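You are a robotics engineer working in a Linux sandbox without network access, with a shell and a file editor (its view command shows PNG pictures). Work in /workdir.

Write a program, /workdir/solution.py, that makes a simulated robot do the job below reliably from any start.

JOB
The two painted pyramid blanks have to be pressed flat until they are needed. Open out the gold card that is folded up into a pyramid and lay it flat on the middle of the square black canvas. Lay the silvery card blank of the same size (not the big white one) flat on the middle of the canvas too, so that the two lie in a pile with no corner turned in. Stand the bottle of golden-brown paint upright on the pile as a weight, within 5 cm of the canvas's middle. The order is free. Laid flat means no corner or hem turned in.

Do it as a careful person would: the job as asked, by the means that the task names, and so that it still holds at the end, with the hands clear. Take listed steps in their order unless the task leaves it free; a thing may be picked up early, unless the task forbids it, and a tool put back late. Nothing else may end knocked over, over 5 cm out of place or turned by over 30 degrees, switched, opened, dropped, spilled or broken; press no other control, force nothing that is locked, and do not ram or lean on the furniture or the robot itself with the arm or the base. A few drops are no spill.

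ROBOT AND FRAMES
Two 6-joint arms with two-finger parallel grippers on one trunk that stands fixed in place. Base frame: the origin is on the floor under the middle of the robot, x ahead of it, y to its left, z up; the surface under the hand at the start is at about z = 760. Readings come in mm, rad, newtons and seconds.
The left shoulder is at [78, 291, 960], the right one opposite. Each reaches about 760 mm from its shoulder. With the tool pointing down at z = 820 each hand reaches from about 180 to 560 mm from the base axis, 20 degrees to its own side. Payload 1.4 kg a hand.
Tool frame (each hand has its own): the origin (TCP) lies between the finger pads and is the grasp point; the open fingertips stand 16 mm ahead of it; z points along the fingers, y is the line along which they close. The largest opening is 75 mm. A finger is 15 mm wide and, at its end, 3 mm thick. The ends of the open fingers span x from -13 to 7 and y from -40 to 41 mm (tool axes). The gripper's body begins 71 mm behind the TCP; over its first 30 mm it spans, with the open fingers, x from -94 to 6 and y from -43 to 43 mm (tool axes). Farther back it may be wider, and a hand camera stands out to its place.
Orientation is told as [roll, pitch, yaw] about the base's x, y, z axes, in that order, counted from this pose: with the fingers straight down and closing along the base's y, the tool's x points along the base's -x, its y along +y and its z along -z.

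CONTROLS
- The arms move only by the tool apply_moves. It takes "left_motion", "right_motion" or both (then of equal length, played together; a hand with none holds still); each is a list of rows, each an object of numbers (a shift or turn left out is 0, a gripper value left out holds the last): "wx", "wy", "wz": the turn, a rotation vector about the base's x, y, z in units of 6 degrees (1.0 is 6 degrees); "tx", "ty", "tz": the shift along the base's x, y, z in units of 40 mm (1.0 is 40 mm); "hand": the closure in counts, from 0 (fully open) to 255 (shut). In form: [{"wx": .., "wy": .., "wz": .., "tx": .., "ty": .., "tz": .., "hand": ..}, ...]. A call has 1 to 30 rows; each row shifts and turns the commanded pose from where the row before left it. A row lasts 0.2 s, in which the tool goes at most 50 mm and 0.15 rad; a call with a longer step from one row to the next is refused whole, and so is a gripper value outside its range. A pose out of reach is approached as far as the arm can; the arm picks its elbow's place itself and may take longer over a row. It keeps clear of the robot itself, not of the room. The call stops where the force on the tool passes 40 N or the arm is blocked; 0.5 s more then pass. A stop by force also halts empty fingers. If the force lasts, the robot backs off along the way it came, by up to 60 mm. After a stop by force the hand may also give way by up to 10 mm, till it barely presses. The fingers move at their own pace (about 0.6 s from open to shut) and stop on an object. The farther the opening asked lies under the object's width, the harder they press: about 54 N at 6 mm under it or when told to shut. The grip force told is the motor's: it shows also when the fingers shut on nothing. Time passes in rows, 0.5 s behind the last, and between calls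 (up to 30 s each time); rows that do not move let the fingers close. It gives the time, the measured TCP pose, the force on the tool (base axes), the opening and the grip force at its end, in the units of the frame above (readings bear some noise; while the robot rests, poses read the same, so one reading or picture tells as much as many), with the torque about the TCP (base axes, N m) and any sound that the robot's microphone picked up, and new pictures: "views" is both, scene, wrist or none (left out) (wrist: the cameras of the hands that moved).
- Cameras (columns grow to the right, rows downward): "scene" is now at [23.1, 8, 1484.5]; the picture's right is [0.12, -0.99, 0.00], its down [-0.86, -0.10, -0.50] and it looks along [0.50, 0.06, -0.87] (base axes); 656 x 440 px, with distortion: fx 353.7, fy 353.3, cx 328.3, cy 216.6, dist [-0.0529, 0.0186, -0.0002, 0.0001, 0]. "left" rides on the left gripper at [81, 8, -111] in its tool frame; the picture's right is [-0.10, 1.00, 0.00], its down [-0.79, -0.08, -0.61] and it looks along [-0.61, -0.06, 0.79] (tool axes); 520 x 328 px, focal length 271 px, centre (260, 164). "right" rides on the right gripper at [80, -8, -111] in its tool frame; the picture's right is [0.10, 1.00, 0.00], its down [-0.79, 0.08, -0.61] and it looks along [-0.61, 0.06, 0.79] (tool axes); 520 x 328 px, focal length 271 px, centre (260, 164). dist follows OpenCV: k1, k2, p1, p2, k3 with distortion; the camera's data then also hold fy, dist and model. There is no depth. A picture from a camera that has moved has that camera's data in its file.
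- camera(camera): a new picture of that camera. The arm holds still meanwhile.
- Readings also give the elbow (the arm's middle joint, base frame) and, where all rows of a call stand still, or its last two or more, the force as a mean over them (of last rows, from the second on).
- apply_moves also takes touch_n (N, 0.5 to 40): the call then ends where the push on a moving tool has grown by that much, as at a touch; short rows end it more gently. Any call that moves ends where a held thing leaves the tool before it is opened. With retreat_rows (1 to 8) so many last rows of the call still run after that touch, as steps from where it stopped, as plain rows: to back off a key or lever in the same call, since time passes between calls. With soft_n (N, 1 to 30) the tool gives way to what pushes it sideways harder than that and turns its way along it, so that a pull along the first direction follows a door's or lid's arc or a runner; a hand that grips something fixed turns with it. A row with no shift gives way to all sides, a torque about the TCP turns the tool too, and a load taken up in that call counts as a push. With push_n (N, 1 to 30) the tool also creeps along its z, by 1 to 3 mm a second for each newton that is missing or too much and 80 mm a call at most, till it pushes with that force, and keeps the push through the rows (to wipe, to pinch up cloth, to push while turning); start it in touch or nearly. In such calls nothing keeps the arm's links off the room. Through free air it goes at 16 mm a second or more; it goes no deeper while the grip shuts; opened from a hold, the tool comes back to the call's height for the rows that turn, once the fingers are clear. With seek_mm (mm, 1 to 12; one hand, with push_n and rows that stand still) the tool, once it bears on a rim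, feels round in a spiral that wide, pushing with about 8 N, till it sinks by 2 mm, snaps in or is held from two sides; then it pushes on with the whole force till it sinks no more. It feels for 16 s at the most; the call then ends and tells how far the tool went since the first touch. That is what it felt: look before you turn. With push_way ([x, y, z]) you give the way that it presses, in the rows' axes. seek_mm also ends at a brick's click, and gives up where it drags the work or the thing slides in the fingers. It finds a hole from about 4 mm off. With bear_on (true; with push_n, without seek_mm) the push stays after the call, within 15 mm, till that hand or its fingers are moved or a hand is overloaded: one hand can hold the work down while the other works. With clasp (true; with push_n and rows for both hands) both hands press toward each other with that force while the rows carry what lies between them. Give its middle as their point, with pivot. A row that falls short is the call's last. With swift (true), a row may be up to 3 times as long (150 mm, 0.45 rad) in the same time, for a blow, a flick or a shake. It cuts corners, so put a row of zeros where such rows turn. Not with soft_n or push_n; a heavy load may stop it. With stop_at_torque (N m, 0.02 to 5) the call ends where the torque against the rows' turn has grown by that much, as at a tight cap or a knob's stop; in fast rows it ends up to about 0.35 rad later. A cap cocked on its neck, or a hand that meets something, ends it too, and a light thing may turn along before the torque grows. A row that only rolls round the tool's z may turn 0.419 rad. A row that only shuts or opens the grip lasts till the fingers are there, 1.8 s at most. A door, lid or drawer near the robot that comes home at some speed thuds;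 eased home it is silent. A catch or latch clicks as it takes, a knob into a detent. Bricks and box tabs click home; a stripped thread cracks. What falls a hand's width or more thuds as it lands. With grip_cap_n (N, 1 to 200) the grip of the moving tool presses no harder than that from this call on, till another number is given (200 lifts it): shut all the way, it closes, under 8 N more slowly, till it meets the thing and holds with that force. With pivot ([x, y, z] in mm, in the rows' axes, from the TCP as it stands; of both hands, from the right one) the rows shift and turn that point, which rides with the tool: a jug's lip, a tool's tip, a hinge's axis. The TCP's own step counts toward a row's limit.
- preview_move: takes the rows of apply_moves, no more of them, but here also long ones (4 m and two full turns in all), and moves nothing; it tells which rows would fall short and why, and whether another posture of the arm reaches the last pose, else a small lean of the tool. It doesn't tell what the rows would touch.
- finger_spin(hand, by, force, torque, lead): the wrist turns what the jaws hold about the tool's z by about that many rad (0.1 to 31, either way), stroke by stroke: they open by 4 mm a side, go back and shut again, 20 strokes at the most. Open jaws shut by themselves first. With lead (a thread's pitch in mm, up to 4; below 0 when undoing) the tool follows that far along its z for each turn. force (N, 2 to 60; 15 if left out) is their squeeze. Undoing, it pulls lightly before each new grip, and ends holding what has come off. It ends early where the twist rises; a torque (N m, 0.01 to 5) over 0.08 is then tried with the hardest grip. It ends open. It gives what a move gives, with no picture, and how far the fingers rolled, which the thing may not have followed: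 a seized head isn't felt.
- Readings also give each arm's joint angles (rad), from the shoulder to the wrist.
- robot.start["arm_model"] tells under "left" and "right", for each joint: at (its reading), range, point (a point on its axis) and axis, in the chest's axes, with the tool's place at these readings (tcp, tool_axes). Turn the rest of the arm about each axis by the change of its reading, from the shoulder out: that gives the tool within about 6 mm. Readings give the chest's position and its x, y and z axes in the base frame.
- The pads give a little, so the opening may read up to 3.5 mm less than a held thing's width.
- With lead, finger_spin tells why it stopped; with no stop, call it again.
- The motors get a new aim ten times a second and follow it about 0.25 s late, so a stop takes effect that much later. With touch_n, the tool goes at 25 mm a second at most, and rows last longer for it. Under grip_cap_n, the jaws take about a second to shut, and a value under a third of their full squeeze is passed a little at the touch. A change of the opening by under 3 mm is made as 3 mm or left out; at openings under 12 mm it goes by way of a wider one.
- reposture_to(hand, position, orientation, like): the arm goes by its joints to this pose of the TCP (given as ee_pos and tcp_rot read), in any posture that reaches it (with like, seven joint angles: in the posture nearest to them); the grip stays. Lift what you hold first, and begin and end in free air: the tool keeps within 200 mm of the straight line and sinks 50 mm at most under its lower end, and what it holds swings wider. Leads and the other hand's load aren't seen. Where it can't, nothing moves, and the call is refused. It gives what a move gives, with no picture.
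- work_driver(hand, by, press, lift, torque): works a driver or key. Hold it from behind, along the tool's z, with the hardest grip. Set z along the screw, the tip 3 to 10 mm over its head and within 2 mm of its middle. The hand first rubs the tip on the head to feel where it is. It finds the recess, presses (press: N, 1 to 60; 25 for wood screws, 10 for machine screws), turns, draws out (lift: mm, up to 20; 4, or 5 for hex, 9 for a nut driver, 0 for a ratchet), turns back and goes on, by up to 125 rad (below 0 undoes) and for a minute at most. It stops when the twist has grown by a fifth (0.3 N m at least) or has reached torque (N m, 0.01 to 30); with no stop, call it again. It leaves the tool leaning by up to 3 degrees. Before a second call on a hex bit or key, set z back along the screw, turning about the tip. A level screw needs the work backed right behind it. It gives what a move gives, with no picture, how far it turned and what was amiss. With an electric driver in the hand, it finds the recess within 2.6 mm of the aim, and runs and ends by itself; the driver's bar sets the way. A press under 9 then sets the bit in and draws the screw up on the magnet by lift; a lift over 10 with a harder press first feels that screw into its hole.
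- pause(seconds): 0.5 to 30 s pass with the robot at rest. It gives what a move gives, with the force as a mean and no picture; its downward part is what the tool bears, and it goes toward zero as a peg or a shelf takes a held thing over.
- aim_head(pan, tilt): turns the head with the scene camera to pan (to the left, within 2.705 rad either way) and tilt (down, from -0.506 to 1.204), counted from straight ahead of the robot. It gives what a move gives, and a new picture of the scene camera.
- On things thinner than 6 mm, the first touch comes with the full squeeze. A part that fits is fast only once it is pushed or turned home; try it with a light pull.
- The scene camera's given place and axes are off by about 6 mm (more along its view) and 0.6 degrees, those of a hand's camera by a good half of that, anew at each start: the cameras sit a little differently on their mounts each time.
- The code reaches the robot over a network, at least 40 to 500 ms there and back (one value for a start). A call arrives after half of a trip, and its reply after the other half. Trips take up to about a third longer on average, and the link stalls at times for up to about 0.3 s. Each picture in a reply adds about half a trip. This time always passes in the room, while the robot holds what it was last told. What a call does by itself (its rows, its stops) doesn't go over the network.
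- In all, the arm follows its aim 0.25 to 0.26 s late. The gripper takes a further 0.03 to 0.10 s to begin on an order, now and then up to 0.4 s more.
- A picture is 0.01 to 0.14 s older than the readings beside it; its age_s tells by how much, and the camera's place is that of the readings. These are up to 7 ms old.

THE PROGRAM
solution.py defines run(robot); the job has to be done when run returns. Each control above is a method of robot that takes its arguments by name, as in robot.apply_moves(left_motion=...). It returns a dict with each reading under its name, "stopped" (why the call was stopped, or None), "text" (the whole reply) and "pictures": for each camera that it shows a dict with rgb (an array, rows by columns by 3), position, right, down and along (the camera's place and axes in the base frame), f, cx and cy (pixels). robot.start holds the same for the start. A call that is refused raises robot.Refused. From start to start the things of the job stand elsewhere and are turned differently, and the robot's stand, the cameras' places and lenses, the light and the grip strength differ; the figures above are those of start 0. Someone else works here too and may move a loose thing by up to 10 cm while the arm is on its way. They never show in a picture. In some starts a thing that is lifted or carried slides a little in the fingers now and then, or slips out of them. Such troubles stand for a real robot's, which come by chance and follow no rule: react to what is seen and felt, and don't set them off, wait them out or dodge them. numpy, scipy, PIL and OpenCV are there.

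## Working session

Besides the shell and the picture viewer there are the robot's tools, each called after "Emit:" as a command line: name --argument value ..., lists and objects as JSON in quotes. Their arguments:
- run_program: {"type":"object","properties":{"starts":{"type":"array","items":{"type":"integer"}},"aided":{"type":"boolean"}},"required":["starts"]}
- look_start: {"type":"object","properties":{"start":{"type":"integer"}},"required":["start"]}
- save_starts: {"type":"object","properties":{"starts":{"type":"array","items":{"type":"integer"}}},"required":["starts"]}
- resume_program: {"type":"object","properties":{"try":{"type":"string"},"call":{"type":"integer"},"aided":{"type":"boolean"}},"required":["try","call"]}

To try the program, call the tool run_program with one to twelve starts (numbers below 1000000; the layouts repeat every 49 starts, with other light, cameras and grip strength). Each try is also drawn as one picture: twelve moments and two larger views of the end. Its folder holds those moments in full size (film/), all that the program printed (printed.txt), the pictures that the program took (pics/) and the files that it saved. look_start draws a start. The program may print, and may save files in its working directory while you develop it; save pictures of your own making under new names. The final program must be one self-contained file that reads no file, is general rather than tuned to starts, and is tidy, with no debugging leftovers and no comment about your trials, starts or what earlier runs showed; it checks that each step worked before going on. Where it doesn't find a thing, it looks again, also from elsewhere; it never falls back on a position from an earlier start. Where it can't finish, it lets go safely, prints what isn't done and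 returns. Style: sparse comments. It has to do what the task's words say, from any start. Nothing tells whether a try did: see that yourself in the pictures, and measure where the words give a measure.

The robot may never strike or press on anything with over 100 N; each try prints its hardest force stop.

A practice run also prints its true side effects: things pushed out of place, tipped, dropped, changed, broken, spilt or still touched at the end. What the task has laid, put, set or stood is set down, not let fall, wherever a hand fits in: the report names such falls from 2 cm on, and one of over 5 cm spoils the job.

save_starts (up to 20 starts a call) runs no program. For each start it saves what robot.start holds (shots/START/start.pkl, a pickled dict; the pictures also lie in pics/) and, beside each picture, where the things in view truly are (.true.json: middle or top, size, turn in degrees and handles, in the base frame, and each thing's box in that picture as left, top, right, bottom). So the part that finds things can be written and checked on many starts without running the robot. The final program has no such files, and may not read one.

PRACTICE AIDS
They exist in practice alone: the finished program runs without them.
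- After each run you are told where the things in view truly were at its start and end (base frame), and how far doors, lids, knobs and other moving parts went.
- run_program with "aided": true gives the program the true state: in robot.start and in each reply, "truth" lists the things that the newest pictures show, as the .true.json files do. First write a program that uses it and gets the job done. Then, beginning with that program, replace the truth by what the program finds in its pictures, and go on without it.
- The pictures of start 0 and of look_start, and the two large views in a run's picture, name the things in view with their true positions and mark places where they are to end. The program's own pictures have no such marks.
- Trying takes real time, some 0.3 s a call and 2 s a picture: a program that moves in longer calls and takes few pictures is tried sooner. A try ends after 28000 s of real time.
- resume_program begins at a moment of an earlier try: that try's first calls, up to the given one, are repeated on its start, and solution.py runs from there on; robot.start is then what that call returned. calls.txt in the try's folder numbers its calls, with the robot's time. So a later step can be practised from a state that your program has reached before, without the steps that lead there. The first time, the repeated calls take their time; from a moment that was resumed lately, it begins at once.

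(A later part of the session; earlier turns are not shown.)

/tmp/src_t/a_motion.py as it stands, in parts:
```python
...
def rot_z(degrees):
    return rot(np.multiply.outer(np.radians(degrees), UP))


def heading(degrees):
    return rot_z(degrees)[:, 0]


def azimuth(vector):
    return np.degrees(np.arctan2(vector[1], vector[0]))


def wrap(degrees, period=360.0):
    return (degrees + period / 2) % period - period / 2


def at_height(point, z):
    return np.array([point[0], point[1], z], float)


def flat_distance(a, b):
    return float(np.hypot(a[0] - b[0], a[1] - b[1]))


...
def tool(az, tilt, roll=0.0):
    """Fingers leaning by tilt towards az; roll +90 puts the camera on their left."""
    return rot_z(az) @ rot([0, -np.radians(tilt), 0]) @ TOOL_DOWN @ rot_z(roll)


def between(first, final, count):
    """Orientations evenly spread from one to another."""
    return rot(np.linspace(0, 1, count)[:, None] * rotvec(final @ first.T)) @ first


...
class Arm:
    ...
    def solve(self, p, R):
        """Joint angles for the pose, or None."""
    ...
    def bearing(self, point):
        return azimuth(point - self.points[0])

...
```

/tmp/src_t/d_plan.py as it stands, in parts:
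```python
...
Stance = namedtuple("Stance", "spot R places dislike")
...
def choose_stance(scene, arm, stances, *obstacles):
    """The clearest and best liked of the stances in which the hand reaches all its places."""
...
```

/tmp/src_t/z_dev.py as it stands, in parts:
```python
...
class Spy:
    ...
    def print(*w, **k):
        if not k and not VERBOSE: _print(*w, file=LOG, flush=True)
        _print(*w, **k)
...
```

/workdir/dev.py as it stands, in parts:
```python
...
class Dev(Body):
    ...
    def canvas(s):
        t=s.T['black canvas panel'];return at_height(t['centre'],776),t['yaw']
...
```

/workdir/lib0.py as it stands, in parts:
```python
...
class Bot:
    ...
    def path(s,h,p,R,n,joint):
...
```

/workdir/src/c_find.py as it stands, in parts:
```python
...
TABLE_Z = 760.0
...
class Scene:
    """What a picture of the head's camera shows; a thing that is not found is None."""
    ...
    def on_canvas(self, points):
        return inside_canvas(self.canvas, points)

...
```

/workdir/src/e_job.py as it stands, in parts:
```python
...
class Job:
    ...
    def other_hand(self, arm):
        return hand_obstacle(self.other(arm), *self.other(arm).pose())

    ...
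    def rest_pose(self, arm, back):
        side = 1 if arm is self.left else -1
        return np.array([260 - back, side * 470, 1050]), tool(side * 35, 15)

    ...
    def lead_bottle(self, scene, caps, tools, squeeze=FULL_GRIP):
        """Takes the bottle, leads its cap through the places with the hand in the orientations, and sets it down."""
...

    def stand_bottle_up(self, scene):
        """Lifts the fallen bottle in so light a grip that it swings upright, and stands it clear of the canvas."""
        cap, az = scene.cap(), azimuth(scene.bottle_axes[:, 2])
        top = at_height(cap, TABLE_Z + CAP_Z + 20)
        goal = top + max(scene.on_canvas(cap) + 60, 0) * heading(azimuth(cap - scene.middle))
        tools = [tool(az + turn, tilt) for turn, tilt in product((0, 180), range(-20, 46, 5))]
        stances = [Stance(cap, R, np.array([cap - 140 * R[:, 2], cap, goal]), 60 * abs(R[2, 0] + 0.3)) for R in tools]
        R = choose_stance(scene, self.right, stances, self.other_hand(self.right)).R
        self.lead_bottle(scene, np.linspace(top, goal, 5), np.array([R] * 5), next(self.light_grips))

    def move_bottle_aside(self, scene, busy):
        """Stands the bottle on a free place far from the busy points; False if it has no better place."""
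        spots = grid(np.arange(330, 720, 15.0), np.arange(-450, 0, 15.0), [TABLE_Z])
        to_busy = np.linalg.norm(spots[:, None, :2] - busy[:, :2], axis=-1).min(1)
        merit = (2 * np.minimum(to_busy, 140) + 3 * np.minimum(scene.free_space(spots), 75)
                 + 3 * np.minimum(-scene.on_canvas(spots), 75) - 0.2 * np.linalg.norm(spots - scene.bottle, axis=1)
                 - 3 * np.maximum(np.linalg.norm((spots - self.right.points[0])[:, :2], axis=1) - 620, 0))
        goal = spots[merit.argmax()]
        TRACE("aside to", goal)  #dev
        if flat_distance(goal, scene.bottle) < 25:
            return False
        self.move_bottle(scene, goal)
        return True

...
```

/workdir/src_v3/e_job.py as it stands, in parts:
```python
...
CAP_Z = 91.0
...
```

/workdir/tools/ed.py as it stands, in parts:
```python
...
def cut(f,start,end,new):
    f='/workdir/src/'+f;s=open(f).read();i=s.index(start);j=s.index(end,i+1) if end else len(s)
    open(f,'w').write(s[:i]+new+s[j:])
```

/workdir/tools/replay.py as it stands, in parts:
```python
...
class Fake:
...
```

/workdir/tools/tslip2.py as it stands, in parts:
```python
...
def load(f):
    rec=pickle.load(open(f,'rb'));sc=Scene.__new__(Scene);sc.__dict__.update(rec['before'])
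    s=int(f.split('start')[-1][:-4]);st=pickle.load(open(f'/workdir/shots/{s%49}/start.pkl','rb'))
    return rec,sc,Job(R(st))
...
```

Emit:
resume_program --try "082_start305" --call 16 --aided true

```text
start 305: the program ran to its end; ended at 101 s after 27 calls; force stops 0; side effects: gold paint tipped; picture: runs/083_start305/film.png
truly, at the start (base frame, mm): folded gold pyramid middle [555.0, 331.0, 792.0], its own corners [[461.0, 250.0, 767.0], [468.0, 243.0, 767.0], [676.0, 298.0, 762.0], [528.0, 454.0, 762.0]], 73% lying open; middle of the canvas top [474.0, -112.0, 775.0], turned 130.0 degrees; top silver blank middle [519.0, 291.0, 764.0], its own corners [[688.0, 265.0, 764.0], [579.0, 451.0, 761.0], [390.0, 339.0, 767.0], [494.0, 153.0, 766.0]], 100% lying open; gold paint bottle middle [672.0, -29.0, 807.0], turned 47.0 degrees; black canvas panel middle [474.0, -112.0, 768.0], turned 130.0 degrees; big white pyramid blank middle [232.0, 424.0, 761.0], its own corners [[23.0, 438.0, 762.0], [160.0, 208.0, 761.0], [403.0, 383.0, 764.0], [249.0, 596.0, 765.0]], 100% lying open; gold paint cap middle [672.0, -29.0, 849.0], turned 47.0 degrees
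truly, at the end (base frame, mm): folded gold pyramid middle [555.0, 331.0, 792.0], its own corners [[461.0, 250.0, 767.0], [468.0, 243.0, 767.0], [676.0, 298.0, 762.0], [528.0, 454.0, 762.0]], 73% lying open; middle of the canvas top [474.0, -112.0, 775.0], turned 130.0 degrees; top silver blank middle [519.0, 291.0, 764.0], its own corners [[688.0, 265.0, 764.0], [579.0, 451.0, 761.0], [390.0, 339.0, 767.0], [494.0, 153.0, 766.0]], 100% lying open; gold paint bottle middle [713.0, -192.0, 792.0], turned 39.0 degrees; big white pyramid blank middle [232.0, 424.0, 761.0], its own corners [[23.0, 438.0, 762.0], [160.0, 208.0, 761.0], [403.0, 383.0, 764.0], [249.0, 596.0, 765.0]], 100% lying open; dish of white glue middle [-7.0, 594.0, 774.0], turned 135.0 degrees
truly, parts that move: dial turns from 0 (shut) to 355 (open) degrees: 0 at the start, 0 to 0 on the way, 0 at the end
Trouble: a place is out of reach
Trouble: a place is out of reach
Trouble: a place is out of reach
Trouble: a place is out of reach
Trouble: a place is out of reach
Trouble: a place is out of reach
Trouble: a place is out of reach
Trouble: a place is out of reach
Not done: the gold card is not on the canvas's middle; the silver card is not on the canvas's middle; the gold card does not lie flat; the bottle does not stand on the canvas's middle; the bottle is not upright
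```

```bash
cd /workdir && grep -v 'mount\|^touch\|gold shift\|creep\|^miss\|^plan' runs/083_start305/log.txt | cut -c1-170 | head -60
```

```text
[3] LOOK can [466. -99.  40.] sil [58, 418, 30, 0] gold [118, 392, 553, 88] bot [215, -37, 792] [0.8  0.19 0.64 0.51 0.64]
    TRUE can [ 474 -112] sil [ 65 413] c406 az 30 top 7 open 1.0 gold [ 83 446] c450 az -137 top 91 open 0.73 w [232 424] bot [239 -80] z -2.0 tilt 90
Trouble: a place is out of reach
[6] LOOK can [466. -99.  40.] sil [58, 418, 30, 0] gold [118, 392, 553, 88] bot [212, -40, 794] [0.8  0.19 0.65 0.5  0.74]
    TRUE can [ 474 -112] sil [ 65 413] c406 az 30 top 7 open 1.0 gold [ 83 446] c450 az -137 top 91 open 0.73 w [232 424] bot [239 -80] z -2.0 tilt 90
Trouble: a place is out of reach
[9] LOOK can [ 466. -100.   40.] sil [58, 418, 30, 0] gold [118, 393, 553, 88] bot [213, -39, 792] [0.79 0.19 0.65 0.5  0.74]
    TRUE can [ 474 -112] sil [ 65 413] c406 az 30 top 7 open 1.0 gold [ 83 446] c450 az -137 top 91 open 0.73 w [232 424] bot [239 -80] z -2.0 tilt 90
Trouble: a place is out of reach
[12] LOOK can [466. -99.  40.] sil [58, 417, 30, 0] gold [118, 392, 553, 88] bot [215, -37, 792] [0.8  0.19 0.64 0.5  0.74]
    TRUE can [ 474 -112] sil [ 65 413] c406 az 30 top 7 open 1.0 gold [ 83 446] c450 az -137 top 91 open 0.73 w [232 424] bot [239 -80] z -2.0 tilt 90
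Trouble: a place is out of reach
[15] LOOK can [466. -99.  40.] sil [55, 417, 31, 0] gold [102, 432, 572, 88] bot [212, -41, 793] [0.79 0.19 0.66 0.53 0.82]
    TRUE can [ 474 -112] sil [ 65 413] c406 az 30 top 7 open 1.0 gold [ 83 446] c450 az -137 top 91 open 0.73 w [232 424] bot [239 -80] z -2.0 tilt 90
Trouble: a place is out of reach
[18] LOOK can [466. -99.  40.] sil [56, 417, 31, 0] gold [102, 432, 572, 88] bot [213, -39, 792] [0.8  0.19 0.65 0.53 0.82]
    TRUE can [ 474 -112] sil [ 65 413] c406 az 30 top 7 open 1.0 gold [ 83 446] c450 az -137 top 91 open 0.73 w [232 424] bot [239 -80] z -2.0 tilt 90
Trouble: a place is out of reach
[21] LOOK can [466. -99.  40.] sil [55, 417, 31, 0] gold [102, 432, 572, 88] bot [211, -40, 793] [0.8  0.2  0.66 0.53 0.82]
    TRUE can [ 474 -112] sil [ 65 413] c406 az 30 top 7 open 1.0 gold [ 83 446] c450 az -137 top 91 open 0.73 w [232 424] bot [239 -80] z -2.0 tilt 90
Trouble: a place is out of reach
[24] LOOK can [466. -99.  40.] sil [55, 416, 31, 0] gold [102, 432, 572, 88] bot [213, -40, 794] [0.8  0.19 0.66 0.53 0.82]
    TRUE can [ 474 -112] sil [ 65 413] c406 az 30 top 7 open 1.0 gold [ 83 446] c450 az -137 top 91 open 0.73 w [232 424] bot [239 -80] z -2.0 tilt 90
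Trouble: a place is out of reach
[27] LOOK can [ 466. -100.   40.] sil [55, 417, 31, 0] gold [102, 432, 572, 88] bot [212, -40, 793] [0.79 0.19 0.66 0.53 0.82]
    TRUE can [ 474 -112] sil [ 65 413] c406 az 30 top 7 open 1.0 gold [ 83 446] c450 az -137 top 91 open 0.73 w [232 424] bot [239 -80] z -2.0 tilt 90
Not done: the gold card is not on the canvas's middle; the silver card is not on the canvas's middle; the gold card does not lie flat; the bottle does not stand on the ca
```

```bash
cd /workdir && python - <<'E'
import sys; sys.path.insert(0,'tools')
from ed import ed, cut
cut('e_job.py',"    def stand_bottle_up(self","    def move_bottle_aside(",'''    def stand_bottle_up(self, scene):
        """Lifts the fallen bottle in so light a grip that it swings upright, and stands it clear of the canvas."""
        cap, axis = scene.cap(), scene.bottle_axes[:, 2]
        top = at_height(cap, TABLE_Z + CAP_Z + 20)
        goal = top + max(scene.on_canvas(cap) + 60, 0) * heading(azimuth(cap - scene.middle))
        stances = []
        for turn, tilt in product(range(0, 360, 15), range(-22, 54, 5)):
            R = tool(azimuth(axis) + turn, tilt)
            R = R @ rot_z(wrap(azimuth(axis @ R), 180))
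            places = np.array([cap - 140 * R[:, 2], cap, goal])
            if abs(R[2, 1]) < 0.55:
                stances.append(Stance(cap, R, places, 60 * abs(R[2, 0] + 0.3) + 150 * abs(R[2, 1])))
        R = choose_stance(scene, self.right, stances, self.other_hand(self.right)).R
        level = R @ rot_z(wrap(azimuth(R[2]), 180))
        self.lead_bottle(scene, np.linspace(top, goal, 6), between(R, level, 6), next(self.light_grips))

''')
E
cat > /tmp/t2.py <<'E'
from replay import *
import time
D=pickle.load(open('view/fallen.pkl','rb')); seen=set()
for run,p,T in D:
    if run[4:] in seen: continue
    seen.add(run[4:])
    s=Scene(dict(p,rgb=cv2.imdecode(p['rgb'],1)))
    if not s.fallen: s=Scene(dict(p,rgb=cv2.imdecode(p['rgb'],1)),None,s.bottle)
    j=Job(Fake(int(run.split('start')[1])))
    for a in (j.left,j.right): a.q=a.solve(*j.rest_pose(a,0))
    def lead(scene,caps,tools,sq):
        R,F=tools[0],tools[-1]; print(run,'reach',round(flat_distance(caps[0],j.right.points[0])),'rel',round(wrap(azimuth(s.bottle_axes[:,2])-j.right.bearing(caps[0]))),'tilt',round(np.degrees(np.arccos(-R[2,2]))),'R2',R[2].round(2).tolist(),'F2',F[2].round(2).tolist(),'across',round(s.bottle_axes[:,2]@R[:,1],2),j.right.solve(caps[-1],F) is not None,'%.1fs'%(time.time()-t))
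    j.lead_bottle=lead; t=time.time()
    try: j.stand_bottle_up(s)
    except Trouble as e: print(run,e,time.time()-t)
E
export PYTHONPATH=$PYTHONPATH:tools; python /tmp/t2.py; python build.py
```

```text
043_start133 reach 426 rel -99 tilt 18 R2 [-0.31, -0.0, -0.95] F2 [-0.31, -0.0, -0.95] across 0.0 True 0.1s
044_start136 reach 529 rel -58 tilt 23 R2 [-0.39, 0.0, -0.92] F2 [-0.39, 0.0, -0.92] across -0.0 True 0.2s
044_start138 reach 401 rel -73 tilt 18 R2 [-0.31, 0.0, -0.95] F2 [-0.31, 0.0, -0.95] across -0.0 True 0.1s
044_start139 reach 506 rel -44 tilt 18 R2 [-0.31, 0.0, -0.95] F2 [-0.31, 0.0, -0.95] across -0.0 True 0.1s
044_start140 reach 422 rel -71 tilt 18 R2 [-0.31, 0.0, -0.95] F2 [-0.31, 0.0, -0.95] across 0.0 True 0.1s
051_start145 reach 365 rel -83 tilt 18 R2 [-0.31, 0.0, -0.95] F2 [-0.31, 0.0, -0.95] across -0.0 True 0.1s
051_start146 reach 626 rel -23 tilt 38 R2 [-0.62, 0.0, -0.79] F2 [-0.62, 0.0, -0.79] across 0.0 False 0.6s
082_start305 reach 679 rel -60 tilt 48 R2 [-0.55, 0.5, -0.67] F2 [-0.74, 0.0, -0.67] across -0.0 False 6.2s
```

Emit:
resume_program --try "082_start305" --call 16 --aided true

```text
start 305: the program ran to its end; ended at 181 s after 40 calls; force stops 0; side effects: gold paint tipped; picture: runs/084_start305/film.png
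truly, at the start (base frame, mm): folded gold pyramid middle [555.0, 331.0, 792.0], its own corners [[461.0, 250.0, 767.0], [468.0, 243.0, 767.0], [676.0, 298.0, 762.0], [528.0, 454.0, 762.0]], 73% lying open; middle of the canvas top [474.0, -112.0, 775.0], turned 130.0 degrees; top silver blank middle [519.0, 291.0, 764.0], its own corners [[688.0, 265.0, 764.0], [579.0, 451.0, 761.0], [390.0, 339.0, 767.0], [494.0, 153.0, 766.0]], 100% lying open; gold paint bottle middle [672.0, -29.0, 807.0], turned 47.0 degrees; black canvas panel middle [474.0, -112.0, 768.0], turned 130.0 degrees; big white pyramid blank middle [232.0, 424.0, 761.0], its own corners [[23.0, 438.0, 762.0], [160.0, 208.0, 761.0], [403.0, 383.0, 764.0], [249.0, 596.0, 765.0]], 100% lying open; gold paint cap middle [672.0, -29.0, 849.0], turned 47.0 degrees
truly, at the end (base frame, mm): folded gold pyramid middle [555.0, 331.0, 792.0], its own corners [[461.0, 250.0, 767.0], [468.0, 243.0, 767.0], [676.0, 298.0, 762.0], [528.0, 454.0, 762.0]], 73% lying open; middle of the canvas top [474.0, -112.0, 775.0], turned 130.0 degrees; top silver blank middle [519.0, 291.0, 764.0], its own corners [[688.0, 265.0, 764.0], [579.0, 451.0, 761.0], [390.0, 339.0, 767.0], [494.0, 153.0, 766.0]], 100% lying open; gold paint bottle middle [720.0, -185.0, 791.0], turned 38.0 degrees; big white pyramid blank middle [232.0, 424.0, 761.0], its own corners [[23.0, 438.0, 762.0], [160.0, 208.0, 761.0], [403.0, 383.0, 764.0], [249.0, 596.0, 765.0]], 100% lying open; dish of white glue middle [-7.0, 594.0, 774.0], turned 135.0 degrees
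truly, parts that move: dial turns from 0 (shut) to 355 (open) degrees: 0 at the start, 0 to 0 on the way, 0 at the end; small spray bottle trigger turns from 0 (shut) to 20 (open) degrees: -0 at the start, -0 to -0 on the way, -0 at the end
Trouble: a pose is out of reach
Trouble: a place is out of reach
Trouble: a place is out of reach
Trouble: a place is out of reach
Trouble: a place is out of reach
Trouble: a place is out of reach
Trouble: a place is out of reach
Trouble: a place is out of reach
Not done: the gold card is not on the canvas's middle; the silver card is not on the canvas's middle; the gold card does not lie flat; the bottle does not stand on the canvas's middle; the bottle is not upright
```

```bash
cd /workdir && grep -v 'mount\|^touch\|gold shift\|creep\|^miss\|^plan' runs/084_start305/log.txt | sed 's/TRUE.*bot/TRUE bot/' | cut -c1-150 | head -60
```

```text
[3] LOOK can [ 466. -100.   40.] sil [58, 417, 30, 0] gold [118, 392, 193, 88] bot [214, -38, 792] [0.8  0.19 0.64 0.5  0.64]
    TRUE bot [239 -80] z -2.0 tilt 90
bottle tilt 48 miss [-11.  -1.  67.] 0.62
bottle tilt 48 miss [ 1. -3. 86.] 0.59
cap 36.0
Trouble: a pose is out of reach
[19] LOOK can [466. -99.  40.] sil [58, 417, 30, 0] gold [119, 392, 193, 88] bot [221, -31, 793] [0.8  0.15 0.66 0.5  0.74]
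    TRUE bot [246 -73] z -1.0 tilt 91
Trouble: a place is out of reach
[22] LOOK can [466. -99.  40.] sil [58, 417, 30, 0] gold [119, 392, 193, 88] bot [222, -30, 792] [0.79 0.15 0.66 0.5  0.74]
    TRUE bot [246 -73] z -1.0 tilt 91
Trouble: a place is out of reach
[25] LOOK can [466. -99.  40.] sil [57, 417, 30, 0] gold [118, 392, 193, 88] bot [222, -30, 792] [0.79 0.15 0.66 0.5  0.75]
    TRUE bot [246 -73] z -1.0 tilt 91
Trouble: a place is out of reach
[28] LOOK can [466. -99.  40.] sil [58, 417, 30, 0] gold [118, 392, 193, 88] bot [222, -31, 793] [0.79 0.14 0.66 0.5  0.74]
    TRUE bot [246 -73] z -1.0 tilt 91
Trouble: a place is out of reach
[31] LOOK can [466. -99.  40.] sil [58, 418, 30, 0] gold [118, 392, 193, 88] bot [222, -30, 792] [0.79 0.14 0.66 0.5  0.74]
    TRUE bot [246 -73] z -1.0 tilt 91
Trouble: a place is out of reach
[34] LOOK can [466. -99.  40.] sil [58, 417, 30, 0] gold [118, 392, 193, 88] bot [221, -31, 792] [0.79 0.15 0.66 0.5  0.74]
    TRUE bot [246 -73] z -1.0 tilt 91
Trouble: a place is out of reach
[37] LOOK can [ 466. -100.   40.] sil [59, 418, 30, 0] gold [119, 393, 193, 88] bot [222, -30, 793] [0.79 0.14 0.66 0.5  0.74]
    TRUE bot [246 -73] z -1.0 tilt 91
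Trouble: a place is out of reach
[40] LOOK can [466. -99.  40.] sil [58, 418, 30, 0] gold [118, 392, 193, 88] bot [222, -30, 792] [0.79 0.15 0.66 0.5  0.74]
    TRUE bot [246 -73] z -1.0 tilt 91
Not done: the gold card is not on the canvas's middle; the silver card is not on the canvas's middle; the gold card does not lie flat; the bottle does
```

```bash
cd /workdir && wc -l src/*.py && cat src/a_motion.py
```

```text
  238 src/a_motion.py
   99 src/b_view.py
  379 src/c_find.py
  226 src/d_plan.py
  664 src/e_job.py
   65 src/z_dev.py
 1671 total
"""Presses the two pyramid blanks flat on the canvas, under the paint bottle.

The gold pyramid stands on the silver blank, so both are drawn onto the canvas together by the silver one's corner.
There the pyramid is pressed open, the cards are slid to the middle, and the bottle is stood on them.
Each step is chosen from a new look at the table. Lengths are in mm; angles are in degrees, except those of joints.
"""
from collections import namedtuple
from contextlib import suppress
from functools import cached_property
from itertools import cycle, product

import cv2
import numpy as np
from scipy.optimize import least_squares  #dev
from scipy.spatial.transform import Rotation

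UP = np.array([0.0, 0.0, 1.0])
TOOL_DOWN = np.diag([-1.0, 1.0, -1.0])
JOINTS = [0, 1, 3, 4, 5, 6]
FRICTION_LAG = np.array([4, 15, 8, 6, 6, 5]) / 1000
SHUT = 255


class Trouble(Exception):
    """A step cannot be done."""


def rot(vector):
    return Rotation.from_rotvec(vector).as_matrix()


def rotvec(matrix):
    return Rotation.from_matrix(matrix).as_rotvec()


def rot_z(degrees):
    return rot(np.multiply.outer(np.radians(degrees), UP))


def heading(degrees):
    return rot_z(degrees)[:, 0]


def azimuth(vector):
    return np.degrees(np.arctan2(vector[1], vector[0]))


def wrap(degrees, period=360.0):
    return (degrees + period / 2) % period - period / 2


def at_height(point, z):
    return np.array([point[0], point[1], z], float)


def flat_distance(a, b):
    return float(np.hypot(a[0] - b[0], a[1] - b[1]))


def shortfall(values, wanted):
    return np.maximum(wanted - values, 0)


def capped(vector, length):
    return vector * length / max(np.linalg.norm(vector), length)


def tool(az, tilt, roll=0.0):
    """Fingers leaning by tilt towards az; roll +90 puts the camera on their left."""
    return rot_z(az) @ rot([0, -np.radians(tilt), 0]) @ TOOL_DOWN @ rot_z(roll)


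def between(first, final, count):
    """Orientations evenly spread from one to another."""
    return rot(np.linspace(0, 1, count)[:, None] * rotvec(final @ first.T)) @ first


def counts(opening):
    return int(round(SHUT * (1 - opening / 75)))


class Arm:
    """One arm's kinematics, and the pose that it was last told."""

    def __init__(self, start, side):
        model = start["arm_model"][side]
        origin, axes = np.array(start["chest position"]), np.array(start["chest axes"])
        self.side = side
        self.zero = np.array(model["at"])[JOINTS]
        self.limits = np.array(model["range"])[JOINTS]
        self.points = np.array(model["point"])[JOINTS] @ axes + origin
        self.axes = np.array(model["axis"])[JOINTS] @ axes
        self.axes /= np.linalg.norm(self.axes, axis=1)[:, None]
        self.tcp = np.array(model["tcp"]) @ axes + origin
        self.frame = Rotation.from_matrix((np.array(model["tool_axes"]) @ axes).T).as_matrix()
        self.sync(start)

    def chain(self, q):
        turns = rot(self.axes * (np.asarray(q) - self.zero)[:, None])
        R, shift, points, axes = np.eye(3), np.zeros(3), [], []
        for point, axis, turn in zip(self.points, self.axes, turns):
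            points.append(R @ point + shift)
            axes.append(R @ axis)
            shift = shift + R @ (point - turn @ point)
            R = R @ turn
        return R @ self.tcp + shift, R @ self.frame, np.array(points), np.array(axes)

    def pose(self, q=None):
        return self.chain(self.q if q is None else q)[:2]

    def track(self, p, R, q, margin=0.04):
        """Joint angles for the pose, found from q on, and what they miss it by."""
        for _ in range(40):
            now, frame, points, axes = self.chain(q)
            error = np.r_[p - now, 200 * rotvec(R @ frame.T)]
            if np.linalg.norm(error) < 0.1:
                break
            jac = np.r_[np.cross(axes, now - points).T, 200 * axes.T]
            step = np.linalg.solve(jac.T @ jac + 50 * np.eye(6), jac.T @ error)
            step *= min(1, 0.5 / max(abs(step).max(), 1e-9))
            before, q = q, np.clip(q + step, self.limits[:, 0] + margin, self.limits[:, 1] - margin)
            if abs(q - before).max() < 1e-4:
                break
        return q, np.linalg.norm(error)

    def solve(self, p, R):
        """Joint angles for the pose, or None."""
        swing = -np.radians(self.bearing(p - 150 * R[:, 2]))
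        for roll in (0.0, 1.5, -1.5):
            q, miss = self.track(p, R, np.array([swing, 0.6, 1.5, 0.5, 1.57, roll]))
            if miss < 1:
                return q
        return None

    def leeway(self, q):
        return min((q - self.limits[:, 0]).min(), (self.limits[:, 1] - q).min())

    def bearing(self, point):
        return azimuth(point - self.points[0])

    def points_over(self, point, z):
        """Points over this one at a height of at least z, each nearer to the shoulder."""
        return [at_height(point - back * heading(self.bearing(point)), max(point[2], z)) for back in (0, 25, 50)]

    def measured(self, reply):
        angles = Rotation.from_euler("xyz", reply[self.side + "_tcp_rot"])
        return np.array(reply[self.side + "_ee_pos"]), angles.as_matrix() @ TOOL_DOWN

    def sync(self, reply):
        self.told = self.measured(reply)
        self.q = self.track(*self.told, np.array(reply[self.side + "_joint angles"])[JOINTS], 0)[0]
        self.lead = np.zeros(6)

    def line(self, p, R=None, step=30.0, q=None):
        """Joint angles along a straight move, or None where it leaves the reach."""
        q = self.q if q is None else q
        p0, R0 = self.pose(q)
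        turn = np.zeros(3) if R is None else rotvec(R @ R0.T)
        count = int(max(np.linalg.norm(p - p0) / step, np.linalg.norm(turn) / min(0.1, step / 200))) + 1
        path = []
        for share in np.arange(1, count + 1) / count:
            q, miss = self.track(p0 + share * (p - p0), rot(share * turn) @ R0, q)
            if miss > 2:
                return None
            path.append(q)
        return path

    def swing(self, goal, q=None):
        """Joint angles along a move by the joints."""
        q = self.q if q is None else q
        fine = [q + s * (goal - q) for s in np.linspace(0, 1, 13)]
        poses = [self.pose(each) for each in fine]
        rows = max(max(np.linalg.norm(b[0] - a[0]) / 36, np.linalg.norm(rotvec(b[1] @ a[1].T)) / 0.11)
                   for a, b in zip(poses, poses[1:]))
        count = int(12 * rows) + 1
        return [q + (i + 1) / count * (goal - q) for i in range(count)]

    def row(self, q, gain):
        """The next row, leading each joint by the lag that its friction causes."""
        self.lead = np.clip(self.lead + gain * (q - self.q), -FRICTION_LAG, FRICTION_LAG)
        self.q = q
        p, R = self.pose(q + self.lead)
        shift, turn = capped(p - self.told[0], 49), capped(rotvec(R @ self.told[1].T), 0.147)
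        self.told = self.told[0] + shift, rot(turn) @ self.told[1]
        values = np.r_[shift / 40, np.degrees(turn) / 6]
        return dict(zip(("tx", "ty", "tz", "wx", "wy", "wz"), map(float, values)))


class Body:
    """Plays joint paths on the robot and keeps its latest reply."""

    def __init__(self, robot):
        self.robot, self.reply = robot, robot.start
        self.left, self.right = Arm(robot.start, "left"), Arm(robot.start, "right")

    def play(self, paths, hand=None, rest=0, views=None, gain=4, **options):
        """True if the paths were played to their ends."""
        if any(path is None for path in paths.values()):
            raise Trouble("a pose is out of reach")
        length = max(map(len, paths.values())) + rest
        for first in range(0, length, 30):
            call = dict(options)
            for arm, path in paths.items():
                rows = [arm.row(path[min(i, len(path) - 1)], gain) for i in range(first, min(first + 30, length))]
                if hand is not None:
                    rows[0]["hand"] = hand
                call[arm.side + "_motion"] = rows
            if views and first + 30 >= length:
                call["views"] = views
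            try:
                self.reply = self.robot.apply_moves(**call)
                stopped = self.reply["stopped"] or "out of reach" in self.reply["text"]
            except self.robot.Refused:
                stopped = True
            if stopped:
                self.left.sync(self.reply)
                self.right.sync(self.reply)
                return False
        return True

    def slide(self, arm, p, R=None, step=30.0, **options):
        return self.play({arm: arm.line(p, R, step)}, **options)

    def shift(self, arm, by, step=30.0, **options):
        return self.slide(arm, arm.pose()[0] + by, None, step, **options)

    def settle(self, arm, p):
        """Nudges the hand till it reads at p, without the lead for friction, which overshoots in small moves."""
        for _ in range(8):
            miss = p - arm.measured(self.reply)[0]
            if np.linalg.norm(miss) < 2.5 or not self.shift(arm, capped(miss, 8), gain=0):
                break

    def grip(self, arm, hand, rest=3, **options):
        return self.play({arm: [arm.q]}, hand, rest, **options)

    def opening(self, arm):
        return self.reply[arm.side + "_opening"]
```

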